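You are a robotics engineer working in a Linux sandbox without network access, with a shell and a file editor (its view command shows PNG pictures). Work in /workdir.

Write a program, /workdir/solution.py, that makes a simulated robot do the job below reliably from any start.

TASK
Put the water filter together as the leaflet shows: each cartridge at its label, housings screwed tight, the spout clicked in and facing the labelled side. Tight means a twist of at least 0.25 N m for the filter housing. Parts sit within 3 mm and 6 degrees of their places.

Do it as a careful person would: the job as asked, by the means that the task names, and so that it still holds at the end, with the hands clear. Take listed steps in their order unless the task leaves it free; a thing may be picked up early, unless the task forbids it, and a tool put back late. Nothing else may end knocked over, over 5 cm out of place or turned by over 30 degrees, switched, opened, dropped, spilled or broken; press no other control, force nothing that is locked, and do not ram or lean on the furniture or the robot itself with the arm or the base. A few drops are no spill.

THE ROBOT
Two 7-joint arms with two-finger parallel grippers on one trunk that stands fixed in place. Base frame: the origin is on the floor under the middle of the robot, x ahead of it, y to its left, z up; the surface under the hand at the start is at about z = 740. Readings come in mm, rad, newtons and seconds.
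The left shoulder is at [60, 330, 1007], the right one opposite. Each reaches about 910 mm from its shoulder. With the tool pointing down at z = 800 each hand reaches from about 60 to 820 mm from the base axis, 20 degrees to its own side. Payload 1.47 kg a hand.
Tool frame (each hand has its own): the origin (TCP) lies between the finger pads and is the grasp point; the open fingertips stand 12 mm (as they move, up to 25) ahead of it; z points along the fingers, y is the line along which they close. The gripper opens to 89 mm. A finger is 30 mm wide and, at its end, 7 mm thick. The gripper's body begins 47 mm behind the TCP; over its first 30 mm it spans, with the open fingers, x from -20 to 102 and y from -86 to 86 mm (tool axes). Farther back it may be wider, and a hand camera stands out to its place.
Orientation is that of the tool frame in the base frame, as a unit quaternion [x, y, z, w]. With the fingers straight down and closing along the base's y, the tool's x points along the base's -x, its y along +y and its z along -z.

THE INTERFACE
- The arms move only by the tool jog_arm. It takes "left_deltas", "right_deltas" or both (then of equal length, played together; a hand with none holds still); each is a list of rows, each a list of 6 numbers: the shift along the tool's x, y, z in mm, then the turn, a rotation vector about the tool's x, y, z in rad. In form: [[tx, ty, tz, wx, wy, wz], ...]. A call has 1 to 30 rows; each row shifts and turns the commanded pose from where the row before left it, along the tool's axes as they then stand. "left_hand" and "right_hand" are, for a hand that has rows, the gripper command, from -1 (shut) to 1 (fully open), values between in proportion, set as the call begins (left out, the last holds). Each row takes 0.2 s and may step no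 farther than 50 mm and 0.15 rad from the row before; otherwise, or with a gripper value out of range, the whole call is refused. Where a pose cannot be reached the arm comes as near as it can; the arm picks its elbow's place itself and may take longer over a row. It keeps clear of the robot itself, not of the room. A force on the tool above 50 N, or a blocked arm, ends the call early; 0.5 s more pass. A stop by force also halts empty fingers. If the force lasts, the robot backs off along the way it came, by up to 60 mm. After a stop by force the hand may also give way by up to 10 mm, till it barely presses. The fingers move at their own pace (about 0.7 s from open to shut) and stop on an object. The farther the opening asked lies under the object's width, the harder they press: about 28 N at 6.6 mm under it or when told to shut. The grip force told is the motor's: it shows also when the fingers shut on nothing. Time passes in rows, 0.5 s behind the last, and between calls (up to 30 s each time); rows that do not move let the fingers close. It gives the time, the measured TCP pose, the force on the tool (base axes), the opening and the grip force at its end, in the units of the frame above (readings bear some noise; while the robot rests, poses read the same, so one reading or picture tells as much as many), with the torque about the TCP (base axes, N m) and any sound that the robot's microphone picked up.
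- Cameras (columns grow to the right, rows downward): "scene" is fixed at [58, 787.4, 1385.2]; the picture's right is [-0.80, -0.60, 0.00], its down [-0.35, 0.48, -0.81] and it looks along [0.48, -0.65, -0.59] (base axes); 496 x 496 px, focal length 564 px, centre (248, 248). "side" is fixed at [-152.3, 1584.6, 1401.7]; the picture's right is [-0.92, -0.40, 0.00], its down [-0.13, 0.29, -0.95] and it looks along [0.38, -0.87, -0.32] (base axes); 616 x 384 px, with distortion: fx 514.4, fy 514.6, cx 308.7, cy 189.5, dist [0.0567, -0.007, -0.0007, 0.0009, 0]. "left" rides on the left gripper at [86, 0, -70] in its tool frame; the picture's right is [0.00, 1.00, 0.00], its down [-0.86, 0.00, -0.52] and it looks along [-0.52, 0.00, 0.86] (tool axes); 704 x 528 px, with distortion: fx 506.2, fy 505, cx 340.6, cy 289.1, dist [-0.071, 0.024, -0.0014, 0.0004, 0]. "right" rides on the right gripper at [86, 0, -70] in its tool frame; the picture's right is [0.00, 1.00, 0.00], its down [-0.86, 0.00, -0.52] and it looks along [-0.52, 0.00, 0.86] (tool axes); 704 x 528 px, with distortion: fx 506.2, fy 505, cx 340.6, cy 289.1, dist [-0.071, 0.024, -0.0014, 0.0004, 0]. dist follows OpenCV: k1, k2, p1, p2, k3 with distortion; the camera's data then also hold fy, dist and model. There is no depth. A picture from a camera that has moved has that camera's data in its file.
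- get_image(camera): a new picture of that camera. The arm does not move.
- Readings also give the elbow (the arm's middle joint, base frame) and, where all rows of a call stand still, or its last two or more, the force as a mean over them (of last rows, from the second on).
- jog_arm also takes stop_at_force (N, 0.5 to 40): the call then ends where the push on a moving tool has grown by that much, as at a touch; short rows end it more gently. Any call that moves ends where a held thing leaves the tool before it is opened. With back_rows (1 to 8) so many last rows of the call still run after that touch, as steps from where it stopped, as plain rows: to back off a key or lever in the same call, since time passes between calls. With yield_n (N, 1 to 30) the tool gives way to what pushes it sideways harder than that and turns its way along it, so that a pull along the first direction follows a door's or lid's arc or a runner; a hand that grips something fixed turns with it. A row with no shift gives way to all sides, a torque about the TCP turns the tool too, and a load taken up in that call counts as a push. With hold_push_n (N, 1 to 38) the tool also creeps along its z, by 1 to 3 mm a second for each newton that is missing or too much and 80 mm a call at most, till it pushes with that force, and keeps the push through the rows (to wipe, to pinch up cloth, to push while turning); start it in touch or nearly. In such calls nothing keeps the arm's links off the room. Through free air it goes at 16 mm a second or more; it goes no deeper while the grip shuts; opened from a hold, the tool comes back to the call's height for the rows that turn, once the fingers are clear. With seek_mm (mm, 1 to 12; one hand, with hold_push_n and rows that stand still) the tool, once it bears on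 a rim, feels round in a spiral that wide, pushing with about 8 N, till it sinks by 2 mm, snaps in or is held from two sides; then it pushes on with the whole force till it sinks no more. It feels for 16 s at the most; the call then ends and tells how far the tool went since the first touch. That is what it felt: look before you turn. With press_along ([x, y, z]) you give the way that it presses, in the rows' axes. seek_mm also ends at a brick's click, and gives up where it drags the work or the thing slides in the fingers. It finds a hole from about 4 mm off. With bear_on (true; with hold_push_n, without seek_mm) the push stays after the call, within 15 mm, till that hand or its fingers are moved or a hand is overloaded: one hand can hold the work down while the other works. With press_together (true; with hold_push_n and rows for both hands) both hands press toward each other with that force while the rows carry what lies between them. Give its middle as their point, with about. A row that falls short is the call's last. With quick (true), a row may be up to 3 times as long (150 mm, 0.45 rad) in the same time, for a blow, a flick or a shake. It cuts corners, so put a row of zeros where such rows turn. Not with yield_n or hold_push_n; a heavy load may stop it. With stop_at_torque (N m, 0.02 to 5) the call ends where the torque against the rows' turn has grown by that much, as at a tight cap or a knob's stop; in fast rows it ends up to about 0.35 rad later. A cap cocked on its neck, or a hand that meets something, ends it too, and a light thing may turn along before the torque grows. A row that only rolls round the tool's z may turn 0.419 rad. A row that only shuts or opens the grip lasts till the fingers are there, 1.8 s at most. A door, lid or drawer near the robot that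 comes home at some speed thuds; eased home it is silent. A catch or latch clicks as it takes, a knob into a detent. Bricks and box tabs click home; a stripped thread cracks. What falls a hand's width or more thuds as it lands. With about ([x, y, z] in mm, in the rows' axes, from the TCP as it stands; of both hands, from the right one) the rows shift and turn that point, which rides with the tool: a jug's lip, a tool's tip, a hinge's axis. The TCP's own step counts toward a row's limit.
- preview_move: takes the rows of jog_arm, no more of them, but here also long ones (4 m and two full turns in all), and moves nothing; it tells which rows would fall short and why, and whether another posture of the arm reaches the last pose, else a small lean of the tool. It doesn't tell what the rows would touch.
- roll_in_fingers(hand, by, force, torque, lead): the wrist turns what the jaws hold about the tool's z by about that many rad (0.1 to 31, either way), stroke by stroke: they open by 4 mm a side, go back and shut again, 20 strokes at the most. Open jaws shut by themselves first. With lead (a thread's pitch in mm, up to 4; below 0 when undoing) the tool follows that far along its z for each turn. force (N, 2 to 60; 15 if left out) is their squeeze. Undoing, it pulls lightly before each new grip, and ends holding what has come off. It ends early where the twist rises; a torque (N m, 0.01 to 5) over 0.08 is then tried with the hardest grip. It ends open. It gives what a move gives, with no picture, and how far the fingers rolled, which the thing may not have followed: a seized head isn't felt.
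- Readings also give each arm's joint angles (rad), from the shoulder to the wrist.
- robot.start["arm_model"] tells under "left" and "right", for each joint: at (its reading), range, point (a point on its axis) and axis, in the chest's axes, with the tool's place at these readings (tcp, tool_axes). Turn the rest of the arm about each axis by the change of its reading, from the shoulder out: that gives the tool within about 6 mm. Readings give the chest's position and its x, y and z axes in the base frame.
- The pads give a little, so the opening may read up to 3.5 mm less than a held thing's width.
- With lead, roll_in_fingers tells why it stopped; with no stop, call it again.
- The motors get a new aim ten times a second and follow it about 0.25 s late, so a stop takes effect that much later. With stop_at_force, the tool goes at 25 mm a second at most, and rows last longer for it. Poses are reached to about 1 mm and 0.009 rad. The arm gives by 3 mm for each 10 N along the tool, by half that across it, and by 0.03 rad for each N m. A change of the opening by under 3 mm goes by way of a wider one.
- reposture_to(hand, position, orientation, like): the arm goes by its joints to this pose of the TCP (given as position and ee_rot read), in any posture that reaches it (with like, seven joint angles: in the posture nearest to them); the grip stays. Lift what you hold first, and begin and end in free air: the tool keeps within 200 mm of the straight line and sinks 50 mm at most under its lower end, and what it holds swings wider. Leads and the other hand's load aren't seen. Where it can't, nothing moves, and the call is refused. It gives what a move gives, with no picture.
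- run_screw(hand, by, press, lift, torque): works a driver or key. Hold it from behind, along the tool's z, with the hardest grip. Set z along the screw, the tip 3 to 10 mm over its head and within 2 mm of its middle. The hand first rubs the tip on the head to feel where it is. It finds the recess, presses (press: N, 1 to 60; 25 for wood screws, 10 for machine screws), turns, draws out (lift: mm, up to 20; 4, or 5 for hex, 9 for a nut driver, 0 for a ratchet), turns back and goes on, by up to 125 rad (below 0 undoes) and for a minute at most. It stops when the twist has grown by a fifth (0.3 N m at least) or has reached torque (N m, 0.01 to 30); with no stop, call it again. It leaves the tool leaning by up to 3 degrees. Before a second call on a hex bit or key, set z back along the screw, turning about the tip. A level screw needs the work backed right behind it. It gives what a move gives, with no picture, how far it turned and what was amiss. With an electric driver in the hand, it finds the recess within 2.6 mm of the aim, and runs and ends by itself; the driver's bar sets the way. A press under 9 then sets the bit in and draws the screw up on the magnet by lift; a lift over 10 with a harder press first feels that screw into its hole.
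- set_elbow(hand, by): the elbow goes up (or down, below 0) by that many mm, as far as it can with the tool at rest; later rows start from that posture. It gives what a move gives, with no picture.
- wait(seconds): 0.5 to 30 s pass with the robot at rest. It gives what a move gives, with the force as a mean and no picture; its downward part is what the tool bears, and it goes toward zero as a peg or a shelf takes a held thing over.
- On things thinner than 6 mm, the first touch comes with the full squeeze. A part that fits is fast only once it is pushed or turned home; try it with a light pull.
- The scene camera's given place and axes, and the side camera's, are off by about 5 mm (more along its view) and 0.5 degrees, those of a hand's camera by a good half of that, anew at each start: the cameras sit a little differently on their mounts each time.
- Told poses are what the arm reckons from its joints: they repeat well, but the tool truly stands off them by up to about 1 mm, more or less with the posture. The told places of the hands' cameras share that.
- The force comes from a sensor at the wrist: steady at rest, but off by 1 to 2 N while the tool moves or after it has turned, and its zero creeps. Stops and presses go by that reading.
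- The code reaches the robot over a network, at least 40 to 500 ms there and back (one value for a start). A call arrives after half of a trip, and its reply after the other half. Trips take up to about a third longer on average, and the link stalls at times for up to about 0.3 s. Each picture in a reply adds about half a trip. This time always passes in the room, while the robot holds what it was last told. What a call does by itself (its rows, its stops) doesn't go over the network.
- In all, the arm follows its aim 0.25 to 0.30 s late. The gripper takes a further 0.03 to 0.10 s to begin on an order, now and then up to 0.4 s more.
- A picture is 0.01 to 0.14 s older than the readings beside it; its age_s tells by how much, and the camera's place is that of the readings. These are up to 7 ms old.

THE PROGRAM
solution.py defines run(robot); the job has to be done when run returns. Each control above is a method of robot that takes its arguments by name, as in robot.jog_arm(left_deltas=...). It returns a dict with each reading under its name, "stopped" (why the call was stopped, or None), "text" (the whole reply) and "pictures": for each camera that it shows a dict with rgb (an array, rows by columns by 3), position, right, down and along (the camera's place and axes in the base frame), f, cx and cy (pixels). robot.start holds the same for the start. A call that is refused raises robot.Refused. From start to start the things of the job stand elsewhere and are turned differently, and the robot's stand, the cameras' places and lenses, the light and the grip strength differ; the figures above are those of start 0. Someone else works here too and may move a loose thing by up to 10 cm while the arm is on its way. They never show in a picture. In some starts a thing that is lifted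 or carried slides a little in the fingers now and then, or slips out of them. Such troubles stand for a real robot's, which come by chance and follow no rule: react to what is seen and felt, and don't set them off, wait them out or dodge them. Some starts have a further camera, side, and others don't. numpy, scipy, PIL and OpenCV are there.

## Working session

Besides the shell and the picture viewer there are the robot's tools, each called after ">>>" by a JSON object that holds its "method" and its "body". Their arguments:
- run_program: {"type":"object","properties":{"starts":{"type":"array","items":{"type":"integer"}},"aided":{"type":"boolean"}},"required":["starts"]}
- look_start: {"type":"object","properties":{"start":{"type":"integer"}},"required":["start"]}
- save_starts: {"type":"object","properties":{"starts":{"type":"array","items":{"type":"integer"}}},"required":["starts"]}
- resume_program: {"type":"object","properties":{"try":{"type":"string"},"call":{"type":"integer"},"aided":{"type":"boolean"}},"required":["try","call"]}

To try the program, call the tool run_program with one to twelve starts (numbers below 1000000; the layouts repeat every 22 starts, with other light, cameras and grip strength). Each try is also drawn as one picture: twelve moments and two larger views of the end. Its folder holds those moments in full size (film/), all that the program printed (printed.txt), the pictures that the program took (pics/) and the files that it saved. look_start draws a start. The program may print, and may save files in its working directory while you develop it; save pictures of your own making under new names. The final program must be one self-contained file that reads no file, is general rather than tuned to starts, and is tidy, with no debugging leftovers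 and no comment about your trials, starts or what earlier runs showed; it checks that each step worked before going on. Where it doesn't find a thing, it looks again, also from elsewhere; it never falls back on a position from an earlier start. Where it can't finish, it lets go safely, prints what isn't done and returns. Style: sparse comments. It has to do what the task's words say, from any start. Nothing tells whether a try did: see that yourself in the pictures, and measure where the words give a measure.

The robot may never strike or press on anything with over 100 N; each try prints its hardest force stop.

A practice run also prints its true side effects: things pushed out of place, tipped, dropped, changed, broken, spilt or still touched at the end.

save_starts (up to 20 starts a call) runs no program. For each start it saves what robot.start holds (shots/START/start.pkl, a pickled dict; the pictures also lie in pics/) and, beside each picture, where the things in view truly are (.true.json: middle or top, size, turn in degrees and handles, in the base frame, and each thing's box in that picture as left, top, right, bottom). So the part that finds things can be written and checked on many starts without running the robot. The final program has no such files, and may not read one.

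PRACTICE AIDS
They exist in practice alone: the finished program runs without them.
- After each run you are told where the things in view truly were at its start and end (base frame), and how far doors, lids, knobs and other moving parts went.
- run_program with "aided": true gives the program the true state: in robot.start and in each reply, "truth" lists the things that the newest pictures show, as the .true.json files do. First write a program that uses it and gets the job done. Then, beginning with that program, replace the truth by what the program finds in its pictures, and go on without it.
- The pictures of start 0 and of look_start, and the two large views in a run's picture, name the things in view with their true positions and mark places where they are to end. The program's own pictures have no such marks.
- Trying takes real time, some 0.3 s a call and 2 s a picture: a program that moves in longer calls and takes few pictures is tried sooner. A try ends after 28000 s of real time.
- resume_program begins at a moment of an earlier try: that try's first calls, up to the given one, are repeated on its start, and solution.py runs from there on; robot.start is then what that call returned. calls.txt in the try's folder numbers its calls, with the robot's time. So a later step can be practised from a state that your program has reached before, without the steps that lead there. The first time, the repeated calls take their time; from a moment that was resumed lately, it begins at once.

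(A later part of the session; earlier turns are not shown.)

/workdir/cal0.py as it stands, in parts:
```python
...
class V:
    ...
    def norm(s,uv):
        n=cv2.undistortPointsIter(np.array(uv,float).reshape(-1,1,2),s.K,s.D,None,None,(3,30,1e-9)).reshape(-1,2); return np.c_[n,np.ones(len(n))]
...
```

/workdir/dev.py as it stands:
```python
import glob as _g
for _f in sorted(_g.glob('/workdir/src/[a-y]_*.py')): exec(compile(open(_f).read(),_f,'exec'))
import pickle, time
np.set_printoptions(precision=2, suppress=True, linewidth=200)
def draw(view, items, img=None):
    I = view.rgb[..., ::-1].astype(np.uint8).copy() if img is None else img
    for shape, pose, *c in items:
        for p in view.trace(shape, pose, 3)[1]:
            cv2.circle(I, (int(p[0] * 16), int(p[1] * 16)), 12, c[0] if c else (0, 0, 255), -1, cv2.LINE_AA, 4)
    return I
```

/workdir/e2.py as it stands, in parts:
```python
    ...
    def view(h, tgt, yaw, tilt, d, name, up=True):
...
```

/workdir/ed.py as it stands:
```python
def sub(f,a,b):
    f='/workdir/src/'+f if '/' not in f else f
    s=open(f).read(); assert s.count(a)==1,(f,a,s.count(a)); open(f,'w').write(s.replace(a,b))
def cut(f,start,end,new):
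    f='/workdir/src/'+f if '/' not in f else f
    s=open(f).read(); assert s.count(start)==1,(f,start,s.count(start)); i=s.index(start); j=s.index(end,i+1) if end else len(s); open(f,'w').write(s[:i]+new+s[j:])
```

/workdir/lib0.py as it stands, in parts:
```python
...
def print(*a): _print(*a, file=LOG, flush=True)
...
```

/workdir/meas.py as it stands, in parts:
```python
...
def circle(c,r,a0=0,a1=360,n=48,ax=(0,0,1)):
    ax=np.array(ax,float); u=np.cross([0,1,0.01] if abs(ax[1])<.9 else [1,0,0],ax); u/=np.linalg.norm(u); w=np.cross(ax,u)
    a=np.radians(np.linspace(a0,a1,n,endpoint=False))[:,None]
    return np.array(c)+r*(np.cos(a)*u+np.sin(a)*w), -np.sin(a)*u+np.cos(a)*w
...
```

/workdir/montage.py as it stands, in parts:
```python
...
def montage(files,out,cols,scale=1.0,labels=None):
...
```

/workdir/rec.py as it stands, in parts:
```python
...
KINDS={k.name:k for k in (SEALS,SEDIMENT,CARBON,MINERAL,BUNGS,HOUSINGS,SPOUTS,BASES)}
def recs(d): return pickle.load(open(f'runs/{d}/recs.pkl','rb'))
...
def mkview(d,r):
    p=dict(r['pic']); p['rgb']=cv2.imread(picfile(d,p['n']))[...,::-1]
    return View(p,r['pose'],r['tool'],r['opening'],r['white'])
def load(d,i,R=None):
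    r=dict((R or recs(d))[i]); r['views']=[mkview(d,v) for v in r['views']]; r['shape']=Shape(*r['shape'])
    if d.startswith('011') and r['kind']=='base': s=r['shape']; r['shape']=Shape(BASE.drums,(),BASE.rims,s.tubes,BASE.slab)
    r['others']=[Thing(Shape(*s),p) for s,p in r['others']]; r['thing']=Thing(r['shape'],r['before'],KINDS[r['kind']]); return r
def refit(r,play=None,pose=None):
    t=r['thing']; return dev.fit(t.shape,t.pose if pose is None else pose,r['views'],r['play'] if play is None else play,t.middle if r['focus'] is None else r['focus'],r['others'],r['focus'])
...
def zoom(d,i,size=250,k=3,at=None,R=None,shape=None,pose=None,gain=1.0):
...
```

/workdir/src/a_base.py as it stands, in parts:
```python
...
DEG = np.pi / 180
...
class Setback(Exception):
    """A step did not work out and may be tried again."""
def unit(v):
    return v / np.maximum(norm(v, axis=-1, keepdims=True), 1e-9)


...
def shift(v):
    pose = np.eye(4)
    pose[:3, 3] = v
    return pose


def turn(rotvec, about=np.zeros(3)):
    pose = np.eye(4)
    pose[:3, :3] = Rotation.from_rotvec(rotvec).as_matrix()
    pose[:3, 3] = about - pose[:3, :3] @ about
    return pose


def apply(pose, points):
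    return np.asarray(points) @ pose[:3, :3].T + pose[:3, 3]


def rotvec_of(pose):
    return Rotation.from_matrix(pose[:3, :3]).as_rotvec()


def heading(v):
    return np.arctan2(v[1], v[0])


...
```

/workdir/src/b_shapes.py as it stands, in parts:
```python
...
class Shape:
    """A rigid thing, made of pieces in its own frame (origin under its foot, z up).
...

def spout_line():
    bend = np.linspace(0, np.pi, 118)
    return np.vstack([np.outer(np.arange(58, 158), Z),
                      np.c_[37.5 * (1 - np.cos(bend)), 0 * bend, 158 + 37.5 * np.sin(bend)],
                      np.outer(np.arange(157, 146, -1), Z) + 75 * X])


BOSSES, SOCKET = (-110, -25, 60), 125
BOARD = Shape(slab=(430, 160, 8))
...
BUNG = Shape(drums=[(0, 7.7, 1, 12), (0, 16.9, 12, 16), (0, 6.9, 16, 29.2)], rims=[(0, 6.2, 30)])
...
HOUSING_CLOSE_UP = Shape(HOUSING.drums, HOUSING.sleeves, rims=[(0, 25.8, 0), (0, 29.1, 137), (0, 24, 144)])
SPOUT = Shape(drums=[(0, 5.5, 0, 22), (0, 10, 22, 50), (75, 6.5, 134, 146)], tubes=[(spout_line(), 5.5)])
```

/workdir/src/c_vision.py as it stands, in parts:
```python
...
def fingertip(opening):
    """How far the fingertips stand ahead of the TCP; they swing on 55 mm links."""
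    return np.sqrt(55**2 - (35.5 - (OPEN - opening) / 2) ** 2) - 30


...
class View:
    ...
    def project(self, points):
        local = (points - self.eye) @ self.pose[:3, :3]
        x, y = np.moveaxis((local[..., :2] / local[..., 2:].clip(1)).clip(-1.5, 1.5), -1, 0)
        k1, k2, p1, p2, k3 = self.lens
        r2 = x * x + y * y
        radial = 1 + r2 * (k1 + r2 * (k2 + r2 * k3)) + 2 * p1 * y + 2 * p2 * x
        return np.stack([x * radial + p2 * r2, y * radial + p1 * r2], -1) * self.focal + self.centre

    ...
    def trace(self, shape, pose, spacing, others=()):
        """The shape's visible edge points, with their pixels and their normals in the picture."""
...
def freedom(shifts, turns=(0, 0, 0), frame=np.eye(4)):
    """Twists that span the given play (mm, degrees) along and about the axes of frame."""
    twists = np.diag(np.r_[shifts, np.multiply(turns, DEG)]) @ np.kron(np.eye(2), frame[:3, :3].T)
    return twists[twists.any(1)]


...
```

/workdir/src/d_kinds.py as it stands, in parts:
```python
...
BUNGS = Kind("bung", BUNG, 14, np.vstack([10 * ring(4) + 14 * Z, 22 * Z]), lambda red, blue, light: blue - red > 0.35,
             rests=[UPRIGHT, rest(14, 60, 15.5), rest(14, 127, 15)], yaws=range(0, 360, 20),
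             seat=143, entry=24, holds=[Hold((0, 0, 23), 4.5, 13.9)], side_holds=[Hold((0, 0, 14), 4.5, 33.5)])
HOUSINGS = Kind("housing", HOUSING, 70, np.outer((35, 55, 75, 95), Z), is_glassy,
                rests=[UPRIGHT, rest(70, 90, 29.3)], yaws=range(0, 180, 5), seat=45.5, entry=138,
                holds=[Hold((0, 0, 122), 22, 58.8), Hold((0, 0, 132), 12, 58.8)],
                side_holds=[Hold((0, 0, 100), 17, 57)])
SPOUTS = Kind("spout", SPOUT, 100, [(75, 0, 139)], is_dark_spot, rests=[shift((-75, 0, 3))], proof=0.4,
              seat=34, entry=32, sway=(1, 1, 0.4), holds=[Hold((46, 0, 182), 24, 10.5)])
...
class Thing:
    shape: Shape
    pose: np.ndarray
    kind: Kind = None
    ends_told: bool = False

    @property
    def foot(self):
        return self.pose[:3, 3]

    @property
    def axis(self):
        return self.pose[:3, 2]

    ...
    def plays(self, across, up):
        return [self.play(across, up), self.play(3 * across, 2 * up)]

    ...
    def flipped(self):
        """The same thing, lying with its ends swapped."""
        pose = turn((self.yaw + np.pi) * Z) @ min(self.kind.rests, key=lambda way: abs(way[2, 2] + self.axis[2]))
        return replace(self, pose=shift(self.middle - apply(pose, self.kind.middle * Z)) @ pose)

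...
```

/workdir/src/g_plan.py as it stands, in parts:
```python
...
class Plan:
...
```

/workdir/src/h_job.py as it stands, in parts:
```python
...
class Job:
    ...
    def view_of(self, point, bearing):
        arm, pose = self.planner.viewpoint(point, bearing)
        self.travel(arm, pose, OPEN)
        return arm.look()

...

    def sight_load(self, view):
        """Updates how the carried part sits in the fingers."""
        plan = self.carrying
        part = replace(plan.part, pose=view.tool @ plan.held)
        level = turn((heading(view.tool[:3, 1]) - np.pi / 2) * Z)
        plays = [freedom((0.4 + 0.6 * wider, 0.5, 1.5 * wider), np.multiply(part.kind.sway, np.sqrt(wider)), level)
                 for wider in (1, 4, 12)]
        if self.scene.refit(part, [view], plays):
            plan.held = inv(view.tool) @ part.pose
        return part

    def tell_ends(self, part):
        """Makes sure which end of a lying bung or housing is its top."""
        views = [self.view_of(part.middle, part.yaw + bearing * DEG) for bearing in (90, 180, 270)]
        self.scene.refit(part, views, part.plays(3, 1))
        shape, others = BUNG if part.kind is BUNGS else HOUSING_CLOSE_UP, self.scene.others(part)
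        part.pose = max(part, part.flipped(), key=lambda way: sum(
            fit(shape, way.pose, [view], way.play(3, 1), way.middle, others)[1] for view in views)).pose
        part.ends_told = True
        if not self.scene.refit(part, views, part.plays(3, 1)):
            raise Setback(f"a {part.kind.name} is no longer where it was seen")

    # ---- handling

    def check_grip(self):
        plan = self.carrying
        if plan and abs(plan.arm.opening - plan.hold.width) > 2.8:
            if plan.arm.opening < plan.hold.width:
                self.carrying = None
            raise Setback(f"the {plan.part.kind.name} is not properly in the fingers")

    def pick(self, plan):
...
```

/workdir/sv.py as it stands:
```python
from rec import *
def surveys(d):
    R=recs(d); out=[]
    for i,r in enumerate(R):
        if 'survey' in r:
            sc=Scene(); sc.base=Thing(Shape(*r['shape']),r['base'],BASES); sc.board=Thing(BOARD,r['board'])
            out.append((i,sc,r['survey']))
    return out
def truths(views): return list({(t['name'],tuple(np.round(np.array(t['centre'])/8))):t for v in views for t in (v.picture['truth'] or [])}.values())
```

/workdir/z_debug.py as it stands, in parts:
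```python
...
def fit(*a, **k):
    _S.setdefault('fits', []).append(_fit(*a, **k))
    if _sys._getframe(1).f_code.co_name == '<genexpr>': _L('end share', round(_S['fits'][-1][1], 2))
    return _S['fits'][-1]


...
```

View /workdir/tmp/m.png

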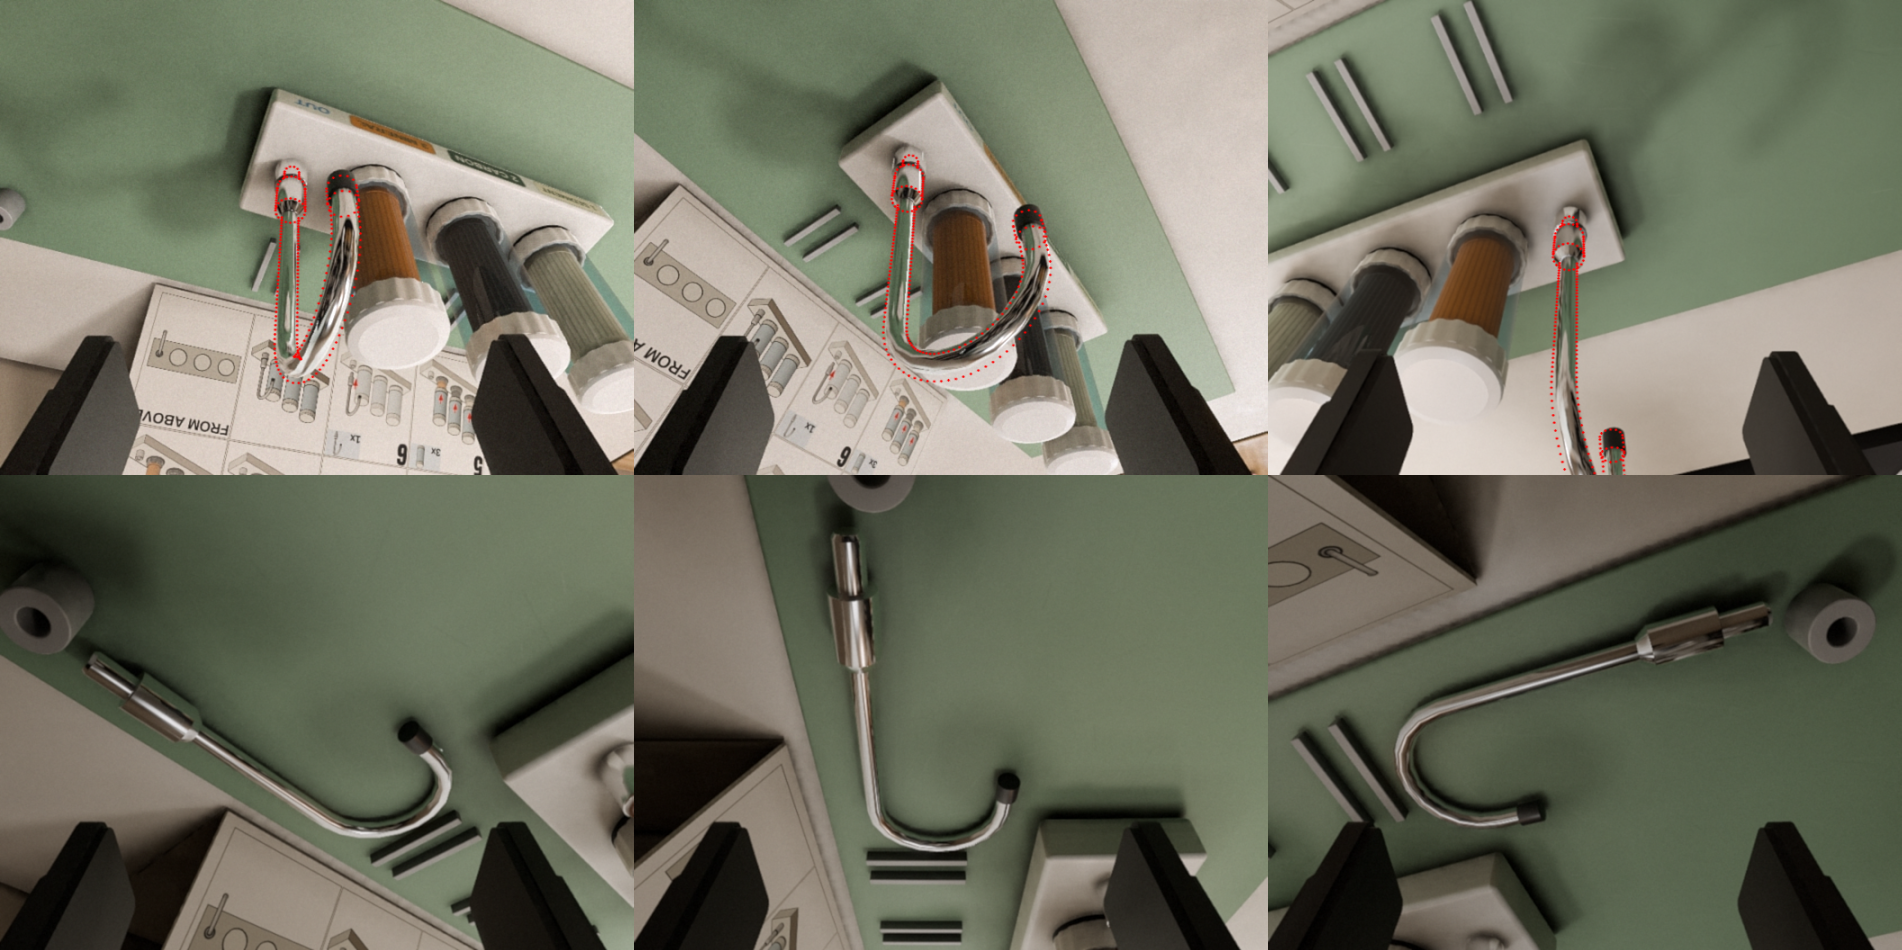

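```bash
cd /workdir; cat > tmp/a.py <<'EOF'
from sv import *
d='017_start2'; i,sc,V=surveys(d)[0]; views=[mkview(d,v) for v in V]
best=None
for s in 1,-1:
  for yaw in range(0,360,6):
    pose=shift((703,-209,756))@turn(yaw*DEG*Z)@turn(92*DEG*Y)@turn(s*np.pi/2*Z)@shift((-36,0,-100.5))
    if abs(yaw-96)>1: continue
    p,sh=fit(SPOUT,pose,views,freedom((4,4,2),(2,2,4)),np.array([703,-209,756.]))
    print(s,yaw,sh)
    if not best or sh>best[0]: best=sh,p
pose=best[1]; print(pose)
K=8; ims=[]
for k in 2,4:
    v=views[k]
    zz,xx=np.meshgrid(np.arange(-6,208,1/K),np.arange(-16,88,1/K))
    P=v.project(apply(pose,np.stack([xx,0*xx,zz],-1))).astype(np.float32)
    I=(cv2.remap(v.rgb,P,None,cv2.INTER_CUBIC)[...,::-1]*1.3).clip(0,255).astype(np.uint8).copy()
    for z in range(0,205,5):
        for x in range(-15,88,5): cv2.circle(I,((z+6)*K,(x+16)*K),2 if z%50==0 or x in(0,75) else 1,(0,0,255),-1)
    ims.append(I if k==4 else I[:32*K])
cv2.imwrite('tmp/m.png',np.vstack(ims))
EOF
./py tmp/a.py
```

```text
1 96 0.4960998439937597
-1 96 0.2787311492459698
[[  -1.     -0.03   -0.01  741.81]
 [  -0.01    0.06    1.   -308.11]
 [  -0.03    1.     -0.06  762.24]
 [   0.      0.      0.      1.  ]]
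```

View /workdir/tmp/m.png

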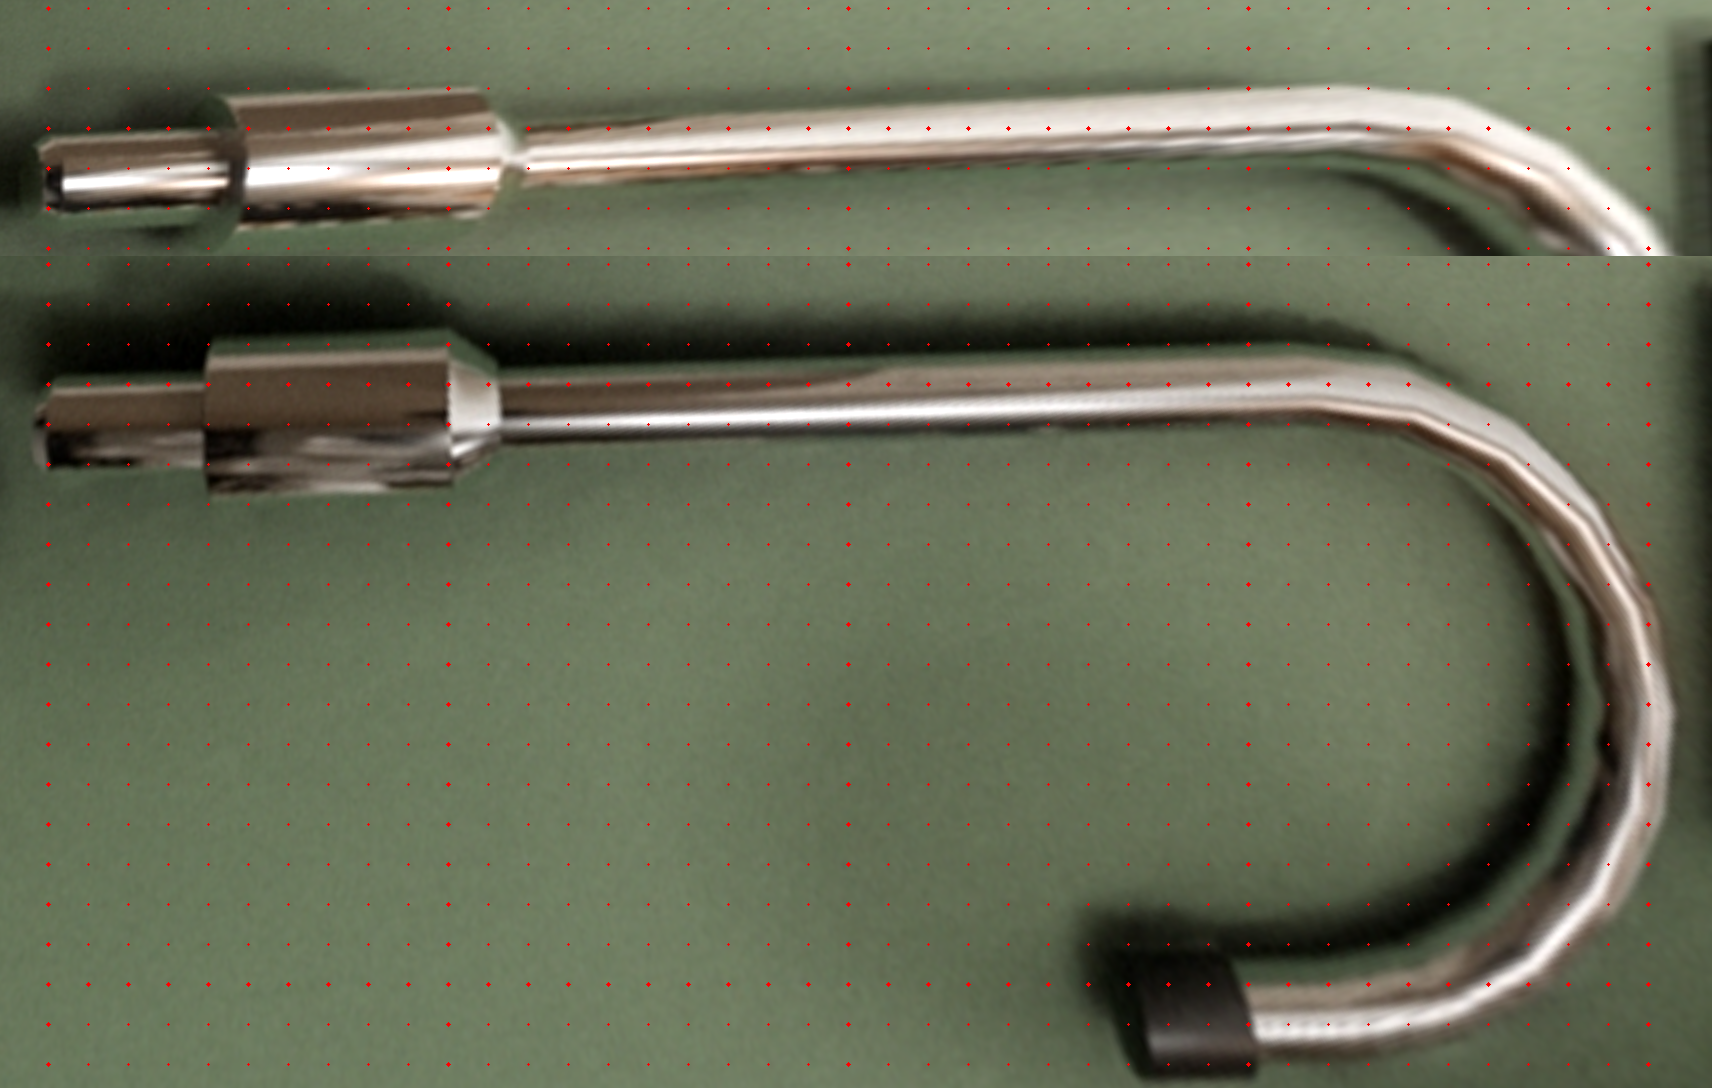

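```bash
cd /workdir; cat > tmp/b.py <<'EOF'
from ed import *
cut('b_shapes.py','def spout_line():','BOSSES, SOCKET','''def spout_bend():
    bend = np.linspace(0, np.pi, 118)
    return np.vstack([np.c_[37.5 * (1 - np.cos(bend)), 0 * bend, 158 + 37.5 * np.sin(bend)],
                      np.outer(np.arange(157, 146, -1), Z) + 75 * X])


''')
cut('b_shapes.py','SPOUT = Shape(',None,'''SPOUT = Shape(drums=[(0, 6, 0, 22), (0, 10, 22, 52), (0, 5.5, 58, 158), (75, 6.8, 134, 146)],
              rims=[(0, 6.4, 58)], tubes=[(spout_bend(), 5.5)])
SPOUT_CONE = Shape(rims=[(0, 10, 52), (0, 6.4, 58)])


''')
EOF
./py tmp/b.py; cat > tmp/a.py <<'EOF'
from rec import *
ims=[]
for d in '012_start5','015_start0','015_start2':
    R=recs(d)
    I=[i for i,r in enumerate(R) if r.get('kind')=='spout' and r['who']=='sight_load']
    for i in I[:3]+I[3::8]:
        r=load(d,i,R); v=r['views'][0]; level=turn((heading(v.tool[:3,1])-np.pi/2)*Z)
        out=[]
        for dx,dz in (0,0),(4,0),(-4,0),(0,15),(3,-8),(8,20):
            p0=shift(level[:3,0]*dx+dz*Z)@r['after']
            p1,s1=fit(SPOUT,p0,[v],freedom((2,0.5,10),(1,2,0.5),level),apply(p0,(46,0,182)))
            p2,s2=fit(SPOUT_CONE,p1,[v],freedom((5,0.7,2),(0,0,0),level),apply(p1,55*Z),[Thing(Shape([(0,5,60,158)]),p1)])
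            T=[t for t in v.picture['truth'] if 'spout' in t['name']][0]
            out.append(f"{s1:.2f} {s2:.2f} {v.project(apply(p2,55*Z)).round(1)[1]} z{(apply(p2,(36,0,100.5))-T['centre'])[2]:.0f}")
            if (dx,dz)==(0,0): ims.append(zoom(d,i,100,3,at=(0,0,50),R=R,shape=SPOUT_CONE,pose=p2))
        print(d,i,' | '.join(out))
montage.montage(ims,'tmp/m.png',5,1)
EOF
./py tmp/a.py
```

```text
012_start5 150 0.65 0.71 92.3 z-8 | 0.63 0.80 93.1 z-4 | 0.63 0.63 91.8 z-10 | 0.62 0.86 94.1 z4 | 0.63 0.69 92.1 z-9 | 0.42 0.19 126.1 z14
012_start5 152 0.62 0.69 94.5 z-8 | 0.58 0.66 94.2 z-4 | 0.61 0.49 94.6 z-9 | 0.57 0.24 114.0 z7 | 0.63 0.69 94.4 z-8 | 0.47 0.00 135.9 z10
015_start0 131 0.66 0.71 145.1 z-4 | 0.62 0.38 163.9 z-6 | 0.69 0.73 144.7 z-7 | 0.55 0.44 147.7 z13 | 0.67 0.74 144.8 z-6 | 0.55 0.12 183.7 z11
015_start0 133 0.70 0.71 145.3 z-9 | 0.70 0.74 145.6 z-6 | 0.66 0.71 145.2 z-10 | 0.70 0.69 145.9 z-2 | 0.70 0.71 145.2 z-10 | 0.58 0.23 188.6 z12
015_start0 135 0.78 0.76 142.8 z-7 | 0.75 0.82 143.5 z-4 | 0.75 0.59 141.5 z-12 | 0.75 0.82 143.3 z-4 | 0.79 0.76 142.7 z-9 | 0.51 0.36 193.8 z10
015_start2 121 0.60 0.59 81.2 z-12 | 0.58 0.41 99.7 z-19 | 0.54 0.46 78.6 z-20 | 0.55 0.29 101.9 z-1 | 0.59 0.54 80.3 z-16 | 0.48 0.09 131.0 z7
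015_start2 123 0.57 0.51 81.5 z-15 | 0.53 0.36 108.6 z-14 | 0.51 0.51 80.8 z-18 | 0.56 0.22 112.0 z4 | 0.56 0.46 81.4 z-16 | 0.49 0.11 119.8 z11
015_start2 125 0.57 0.68 82.6 z-15 | 0.51 0.36 109.3 z-14 | 0.59 0.62 82.4 z-16 | 0.54 0.20 124.1 z1 | 0.54 0.23 108.5 z-20 | 0.55 0.11 126.5 z10
015_start2 127 0.58 0.68 82.9 z-14 | 0.56 0.84 83.6 z-10 | 0.59 0.65 82.5 z-16 | 0.60 0.92 85.1 z-1 | 0.59 0.25 106.1 z-21 | 0.51 0.11 132.0 z14
015_start2 143 0.53 0.57 87.5 z-18 | 0.55 0.31 113.9 z-18 | 0.55 0.54 87.4 z-18 | 0.58 0.23 110.7 z-2 | 0.54 0.57 87.2 z-21 | 0.55 0.21 136.0 z10
015_start2 159 0.55 0.62 94.7 z-16 | 0.58 0.31 121.0 z-17 | 0.55 0.46 94.1 z-21 | 0.53 0.22 124.7 z-1 | 0.54 0.46 94.0 z-22 | 0.51 0.20 142.5 z11
```

View /workdir/tmp/m.png

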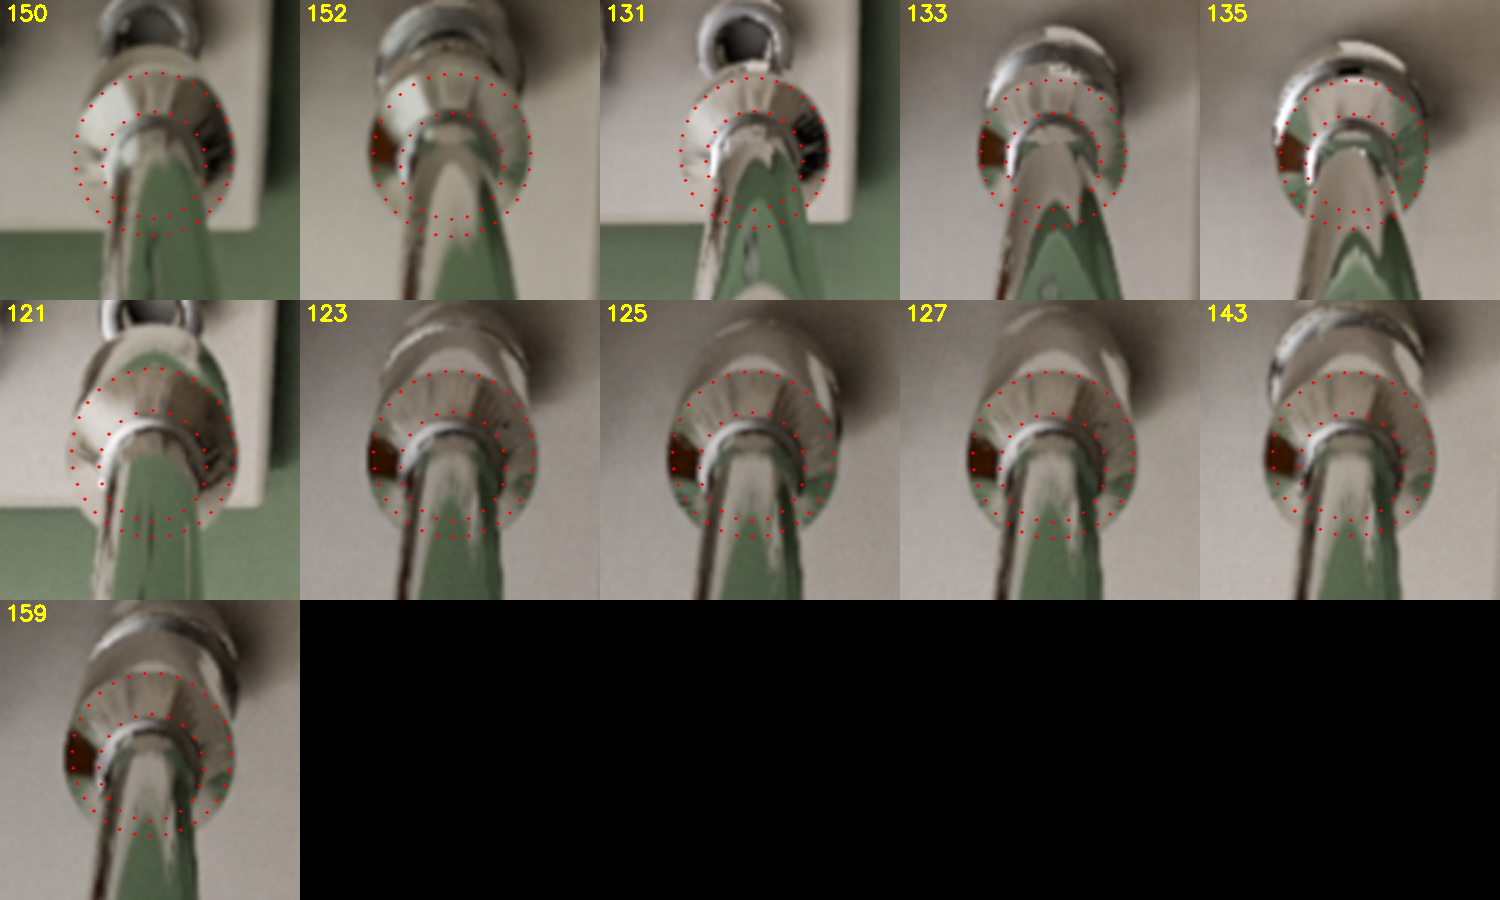

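```bash
cd /workdir; cat > tmp/b.py <<'EOF'
from ed import *
cut('b_shapes.py','def spout_bend():','BOSSES, SOCKET','''def spout_line():
    bend = np.linspace(0, np.pi, 118)
    return np.vstack([np.outer(np.arange(58, 158), Z),
                      np.c_[37.5 * (1 - np.cos(bend)), 0 * bend, 158 + 37.5 * np.sin(bend)],
                      np.outer(np.arange(157, 146, -1), Z) + 75 * X])


class SpoutMarks:
    """The spout's sharp edges, on its cone and its nozzle; its tube mirrors what is around it."""

    def outline(self, eye, spacing):
        points, tangents = Shape(SPOUT.drums[-1:], rims=[(0, 10, 52), *SPOUT.rims]).outline(eye, spacing / 2)
        ways = spout_line()[6:-5] - points[:, None]
        along = (ways * unit(eye - points)[:, None]).sum(2).clip(0)
        shown = ((ways**2).sum(2) - along**2).min(1) > 6**2
        return points[shown], tangents[shown]


''')
cut('b_shapes.py','SPOUT = Shape(',None,'''SPOUT = Shape(drums=[(0, 6, 0, 22), (0, 10, 22, 52), (75, 6.8, 134, 146)], rims=[(0, 6.4, 58)], tubes=[(spout_line(), 5.3)])


''')
EOF
./py tmp/b.py; cat > tmp/a.py <<'EOF'
from sv import *
d='016_start0'; i,sc,V=surveys(d)[0]; views=[mkview(d,v) for v in V]
seat=shift((593,-10,782.5))@turn(np.pi*Z)
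rng=np.random.default_rng(0); ims=[]
for k,v in enumerate(views):
    b,s=fit(sc.base.shape,sc.base.pose,[v],sc.base.play(2,1),sc.base.middle)
    true=b@shift((125,0,34.5))@turn(-np.pi/2*Z)
    p0=shift(rng.normal(size=3)*2)@turn(rng.normal(size=3)*1.5*DEG,apply(true,100*Z))@true
    play=freedom((3,3,3),(1.5,1.5,5))
    p1,s1=fit(SPOUT,p0,[v],play,apply(true,100*Z),[sc.base]); p2,s2=fit(SpoutMarks(),p1,[v],play,apply(true,100*Z),[sc.base])
    print(k,v.picture['cam'][0],round(heading(v.eye-seat[:3,3])/DEG),*[f'{s:.2f} cone {apply(inv(true)@p,55*Z)-55*Z} noz {apply(inv(true)@p,(75,0,140))-(75,0,140)} rot {(rotvec_of(inv(true)@p)/DEG).round(1)} |' for p,s in ((p1,s1),(p2,s2))])
    c=v.project(apply(p2,(75,0,140))).astype(int); S=70; K=4
    x,y=np.clip(c[0]-S//2,0,704-S),np.clip(c[1]-S//2,0,528-S)
    I=cv2.resize(v.rgb[y:y+S,x:x+S,::-1].astype(np.uint8),None,fx=K,fy=K,interpolation=cv2.INTER_CUBIC)
    for p in v.trace(SpoutMarks(),p2,2)[1]: q=(p-(x,y)+0.5)*K-0.5; cv2.circle(I,(int(q[0]*16),int(q[1]*16)),16,(0,0,255),-1,cv2.LINE_AA,4)
    ims.append(I)
montage.montage(ims,'tmp/m.png',5,1)
EOF
sed -i 's/precision=2/precision=1/' dev.py; ./py tmp/a.py
```

```text
0 l -162 0.60 cone [-1.  -0.3 -1.8] noz [ 0.6 -0.6 -3.3] rot [ 0.   1.1 -0.2] | 0.77 cone [-1.  -0.5 -2.1] noz [-0.5 -2.5 -2.5] rot [ 0.1  0.3 -1.4] |
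1 l -163 0.59 cone [-2.4 -0.4 -3.2] noz [-1.5 -0.9 -4. ] rot [-0.1  0.6 -0.6] | 0.57 cone [-2.5 -0.4 -3.8] noz [-0.5 -0.8 -5.6] rot [-0.2  1.3 -0.5] |
2 l -133 0.56 cone [-0.6  0.  -2.1] noz [-0.1 -0.5 -2.5] rot [ 0.   0.3 -0.4] | 0.62 cone [-0.9 -0.2 -2.2] noz [ 1.1 -0.6 -4. ] rot [-0.1  1.4 -0.3] |
3 l -26 0.64 cone [ 0.8  0.1 -2.8] noz [ 1.2  0.3 -3.2] rot [-0.   0.3  0.1] | 0.84 cone [ 0.3  0.4 -1.6] noz [ 1.8  0.7 -2.9] rot [0.1 1.  0.3] |
4 r -127 0.69 cone [-0.3 -0.3 -0.9] noz [ 0.1 -1.2 -1.3] rot [-0.2  0.3 -0.9] | 0.58 cone [-0.9 -0.2 -1.3] noz [-0.1 -1.9 -2. ] rot [ 0.   0.5 -1.2] |
5 r -93 0.72 cone [ 0.1 -0.  -0.1] noz [ 0.5  1.4 -0.4] rot [-0.4  0.2  0.6] | 0.68 cone [ 0.   0.3 -0. ] noz [ 1.   0.9 -0.9] rot [-0.2  0.6  0.2] |
6 r -58 0.70 cone [ 0.5 -0.5 -0.3] noz [ 0.5  1.9 -0.3] rot [-0.6  0.   1.2] | 0.78 cone [ 0.4 -0.3 -0.2] noz [ 0.3  2.1 -0.2] rot [-0.6 -0.   1.1] |
7 r -21 0.52 cone [-0.2  0.7  0.4] noz [-2.2  1.4  2.1] rot [-0.  -1.3  0.5] | 0.62 cone [-0.1  0.7  0.5] noz [-1.8  2.4  1.9] rot [-0.  -1.1  1.3] |
8 r -99 0.69 cone [ 0.  -0.6 -1.2] noz [ 0.5  0.2 -1.7] rot [0.5 0.4 1.2] | 0.67 cone [ 0.  -0.5 -1.2] noz [ 1.8 -0.9 -2.8] rot [0.6 1.2 0.3] |
9 r -64 0.64 cone [ 0.3 -0.8 -0.5] noz [ 1.8 -0.1 -1.9] rot [-0.1  1.   0.4] | 0.69 cone [ 0.6 -0.2 -0.7] noz [ 2.4 -0.5 -2.3] rot [ 0.1  1.2 -0.2] |
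```

View /workdir/tmp/m.png

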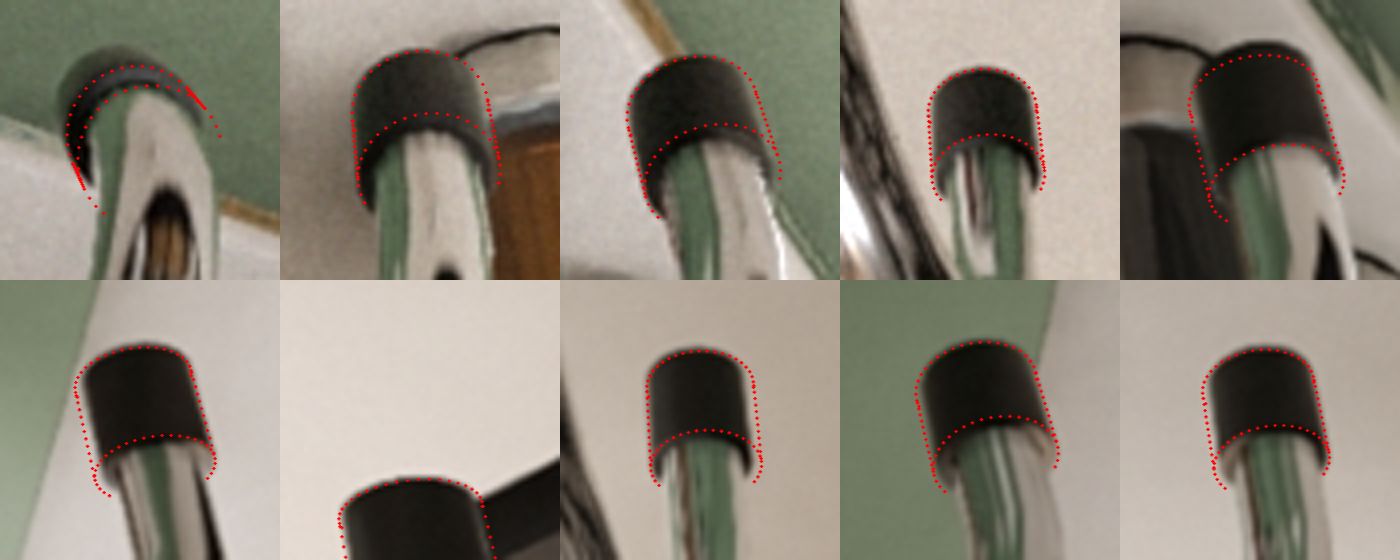

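```bash
cd /workdir; cat > tmp/b.py <<'EOF'
from ed import *
cut('b_shapes.py','class SpoutMarks:','BOSSES, SOCKET','')
cut('b_shapes.py','SPOUT = Shape(',None,'''SPOUT = Shape(drums=[(0, 6, 0, 22), (0, 10, 22, 52), (75, 6.5, 134, 146)], rims=[(0, 6.4, 58)],
              tubes=[(spout_line(), 5.3)])
SPOUT_CONE = Shape(rims=[(0, 10, 52), (0, 6.4, 58)])


''')
cut('h_job.py','    def sight_load(','    # ---- handling','''    def sight_load(self, view):
        """Updates how the carried part sits in the fingers, where it may have slid down or swung."""
        plan = self.carrying
        part, kind, closing = replace(plan.part, pose=view.tool @ plan.held), plan.part.kind, view.tool[:3, 1]
        shape, swing = (SPOUT_CONE, 2) if plan.hold in SPOUTS.holds else (part.shape, 6)
        others, level = self.scene.others(part), turn((heading(closing) - np.pi / 2) * Z)
        pads = apply(view.tool, (fingertip(plan.hold.width) - plan.hold.bite / 2) * Z)
        fits = [fit(shape, part.pose, [view], freedom((1, 0.5, 1.5), kind.sway, level), part.middle, others)]
        for drop, pitch in product(np.arange(0, plan.hold.bite + 15, 8), range(-3, 4)) if fits[0][1] < 0.8 else ():
            slid = turn(pitch * swing * DEG * closing, pads) @ shift(-drop * Z) @ part.pose
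            pose, share = fit(shape, slid, [view], freedom((2, 0.5, 4), (kind.sway[0], swing / 2, 0), level), pads, others)
            fits.append((pose, share - 0.08))
        pose, share = max(fits, key=lambda entry: entry[1])
        if share > kind.proof - 0.08:
            part.pose, plan.held = pose, inv(view.tool) @ pose
        return part

    def examine(self, part):
        """Looks at a part from several sides; of a lying bung or housing that also tells which end is its top."""
        views = [self.view_of(part.middle, part.yaw + bearing * DEG) for bearing in (90, 180, 270)]
        self.scene.refit(part, views, part.plays(3, 3))
        if part.kind is not SPOUTS:
            shape, others = BUNG if part.kind is BUNGS else HOUSING_CLOSE_UP, self.scene.others(part)
            part.pose = max(part, part.flipped(), key=lambda way: sum(
                fit(shape, way.pose, [view], way.play(3, 1), way.middle, others)[1] for view in views)).pose
        if not self.scene.refit(part, views, part.plays(3, 1)):
            self.scene.loose.remove(part)
            raise Setback(f"a {part.kind.name} is no longer where it was seen")
        part.examined = True

''')
sub('d_kinds.py','ends_told','examined')
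EOF
./py tmp/b.py; cat > loadtest.py <<'EOF'
from rec import *
import sys,types
def test(d,i,R):
    r=load(d,i,R); v=r['views'][0]; kind=KINDS[r['kind']]
    part=Thing(kind.shape,r['before'],kind); held=inv(v.tool)@r['before']
    hold=(kind.holds if held[2,2]<-0.9 else kind.side_holds)[0]
    job=types.SimpleNamespace(carrying=Plan(0,None,part,hold,held,None),scene=types.SimpleNamespace(others=lambda p:r['others']))
    S=[]; of=dev.fit; dev.fit=lambda *a:(S.append(of(*a)),S[-1])[1]
    t0=time.time(); p=Job.sight_load(job,v); dev.fit=of
    off={SPOUTS:(36,0,100.5),BUNGS:(0,0,15),HOUSINGS:(0,0,72)}.get(kind,(0,0,kind.middle))
    t=min((t for t in v.picture['truth'] if kind.name.split()[0] in t['name']),key=lambda t:norm(t['centre']-p.middle))
    print(d[4:],i,kind.name[:4],f'{S[0][1]:.2f} {max(s for _,s in S):.2f}','old',apply(r['after'],off)-t['centre'],'new',apply(p.pose,off)-t['centre'],f'tilt {np.degrees(np.arccos(p.axis[2])):.1f}/{t.get("tilt")} {time.time()-t0:.1f}s')
for d in sys.argv[2:]:
    R=recs(d); n=0
    for i,r in enumerate(R):
        if r.get('who')=='sight_load' and r['kind'][:3] in sys.argv[1] and r['share']<0.85:
            n+=r['kind']=='spout'
            if n<7 or n%6==0: test(d,i,R)
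EOF
./py loadtest.py spo,sed,car,min,hou,bun 015_start2 015_start14 014_start3 > tmp/d1.txt & ./py loadtest.py spo,hou,car 015_start0 012_start5; wait; cat tmp/d1.txt
```

```text
start0 38 carb 0.80 0.80 old [-0.9 -0.1 -2.2] new [-0.9 -0.1 -2.2] tilt 0.1/179 0.2s
start0 39 carb 0.80 0.80 old [-0.6 -0.7 -1.7] new [-0.6 -0.7 -1.7] tilt 0.1/179 0.1s
start0 83 hous 0.55 0.62 old [-0.1  0.   1.9] new [-1.1  0.4 -0.4] tilt 0.6/1 6.2s
start0 85 hous 0.65 0.65 old [-0.6 -0.2  2. ] new [-0.6 -0.2  2. ] tilt 0.2/0 6.7s
start0 96 hous 0.68 0.71 old [0.2 0.5 0.7] new [0.2 0.5 0.7] tilt 0.5/0 6.1s
start0 98 hous 0.62 0.63 old [ 0.4 -0.2  0.7] new [ 0.4 -0.2  0.7] tilt 0.1/0 5.8s
start0 114 hous 0.64 0.66 old [-0.3  0.6 -0.6] new [-0.3  0.6 -0.6] tilt 0.6/0 6.5s
start0 116 hous 0.63 0.67 old [-0.2  0.7 -0.5] new [-0.2  0.7 -0.5] tilt 0.1/0 7.2s
start0 118 hous 0.68 0.72 old [ 0.4  0.8 -0.3] new [ 0.4  0.8 -0.3] tilt 0.2/0 5.8s
start0 120 hous 0.64 0.68 old [-0.4  0.5  0.7] new [-0.4  0.5  0.7] tilt 0.2/0 6.0s
start0 131 spou 0.47 0.51 old [-2.7  0.5 -2.2] new [-2.8  0.4 -2.3] tilt 0.5/2 1.3s
start0 133 spou 0.53 0.61 old [-2.7  0.1 -6.3] new [-1.6  0.3 -3. ] tilt 0.4/2 1.1s
start0 135 spou 0.47 0.65 old [-2.8  0.4 -6.7] new [ -0.2   0.5 -37.6] tilt 2.3/1 1.0s
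start5 117 hous 0.65 0.66 old [0.4 1.2 0.7] new [ 0.5  1.2 -2.2] tilt 0.8/0 5.5s
start5 119 hous 0.66 0.70 old [1. 1. 1.] new [1.  1.  0.9] tilt 0.4/0 5.6s
start5 128 hous 0.59 0.61 old [ 0.1 -0.1  0.2] new [ 0.1 -0.1  0.5] tilt 0.7/0 5.9s
start5 130 hous 0.63 0.64 old [ 0.7 -0.8  0.1] new [ 0.7 -0.6 -0.4] tilt 0.3/1 6.5s
start5 139 hous 0.63 0.70 old [-0.9 -1.  -0.1] new [-0.9 -0.8  2. ] tilt 0.2/0 7.8s
start5 141 hous 0.72 0.73 old [-0.8 -0.6 -0.2] new [-0.9 -0.7 -0.4] tilt 0.2/1 6.0s
start5 150 spou 0.16 0.59 old [-3.3 -0.2 -4. ] new [-2.   0.1 -2.1] tilt 1.0/1 0.8s
start5 152 spou 0.55 0.63 old [-5.1 -0.5 -5.3] new [-3.   0.1 -4.4] tilt 0.3/2 0.8s
start2 56 bung 0.60 0.80 old [-1.9 -0.3 -3.1] new [-1.6 -0.4 -2.7] tilt 0.2/2 1.8s
start2 58 bung 0.71 0.84 old [-0.8  0.1 -3. ] new [-0.5  0.  -2.7] tilt 0.4/2 1.8s
start2 64 bung 0.76 0.78 old [-0.7  0.1 -2.4] new [-0.7  0.1 -2.4] tilt 0.1/1 1.6s
start2 66 bung 0.80 0.82 old [-0.6  0.6 -2.7] new [-0.6  0.6 -2.7] tilt 0.0/1 1.6s
start2 72 bung 0.77 0.78 old [-0.2  0.8 -0.8] new [-0.2  0.8 -0.8] tilt 0.2/1 1.9s
start2 74 bung 0.79 0.80 old [-0.7  0.7 -1. ] new [-0.7  0.7 -1. ] tilt 0.3/1 1.8s
start2 80 hous 0.65 0.72 old [-0.5 -0.4  0.1] new [-0.4 -0.4 -1.2] tilt 0.2/0 7.8s
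start2 82 hous 0.73 0.73 old [-0.3 -1.  -0.6] new [-0.3 -1.  -0.6] tilt 0.1/1 7.9s
start2 93 hous 0.61 0.63 old [ 0.3  0.9 -1.2] new [ 0.3  0.9 -1.2] tilt 0.6/1 6.3s
start2 95 hous 0.65 0.70 old [-0.2  1.5 -0.7] new [-0.2  1.5 -0.7] tilt 0.1/0 6.6s
start2 106 hous 0.64 0.65 old [-0.1  1.3 -0.9] new [-0.1  1.3 -0.9] tilt 0.4/0 7.7s
start2 108 hous 0.68 0.68 old [ 0.4  1.4 -1.3] new [ 0.4  1.4 -1.3] tilt 0.3/1 6.3s
start2 121 spou 0.22 0.51 old [ -5.5   0.5 -11.3] new [-2.1  0.9 -9.7] tilt 2.6/2 1.0s
start2 123 spou 0.31 0.57 old [ -5.5   0.8 -11.1] new [-2.1  0.9 -9.9] tilt 2.1/1 1.2s
start2 125 spou 0.27 0.65 old [ -6.6   0.2 -11.4] new [ -2.8   0.4 -10. ] tilt 2.3/1 1.1s
start2 127 spou 0.33 0.61 old [ -7.4  -0.  -11.4] new [ -3.7  -0.  -10.5] tilt 2.8/1 1.3s
start2 129 spou 0.27 0.65 old [ -7.1   0.6 -11.7] new [ -3.5   0.7 -10.9] tilt 2.3/0 1.2s
start2 131 spou 0.29 0.65 old [ -7.6   0.5 -12.2] new [ -1.6   1.  -18.3] tilt 5.4/0 1.1s
start2 143 spou 0.31 0.55 old [ -8.2  -0.1 -14.9] new [ -5.6  -0.1 -12.9] tilt 3.3/1 1.2s
start2 155 spou 0.33 0.57 old [ -7.2   0.7 -14.7] new [ -4.7   0.7 -12.3] tilt 3.1/1 1.3s
start2 167 spou 0.33 0.61 old [ -7.7   0.2 -15. ] new [ -4.9   0.3 -14.2] tilt 2.2/1 1.2s
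start14 30 sedi 0.05 0.81 old [ 6.9 -1.1 22.6] new [ 0.1  0.9 -2.1] tilt 16.3/16 3.5s
start14 32 sedi 0.11 0.83 old [ 8.6 -4.2 21.6] new [-0.1  1.4 -1.2] tilt 19.7/20 3.7s
start14 46 sedi 0.78 0.80 old [-0.1  1.2 -0.1] new [-0.1  1.2 -0.1] tilt 89.0/89 3.8s
start14 47 sedi 0.78 0.80 old [-0.   1.2 -1. ] new [-0.   1.2 -1. ] tilt 89.7/90 4.2s
start14 53 sedi 0.63 0.71 old [-0.3  1.4 -1.9] new [-0.3  1.4 -1.9] tilt 0.3/1 2.4s
start14 54 sedi 0.65 0.73 old [ 0.1  1.2 -2.4] new [ 0.1  1.2 -2.4] tilt 0.3/1 2.6s
start14 62 sedi 0.84 0.84 old [-0.3  0.9 -1.1] new [-0.3  0.9 -1.1] tilt 0.0/1 0.1s
start14 92 bung 0.83 0.83 old [-1.3  0.7 -2.9] new [-1.3  0.7 -2.9] tilt 0.2/1 0.1s
start14 108 bung 0.83 0.83 old [-1.   0.  -1.7] new [-1.   0.  -1.7] tilt 0.1/1 0.1s
start3 44 sedi 0.61 0.78 old [-0.6 -0.3 -2.8] new [-0.4 -0.3 -0.4] tilt 1.3/1 4.1s
```

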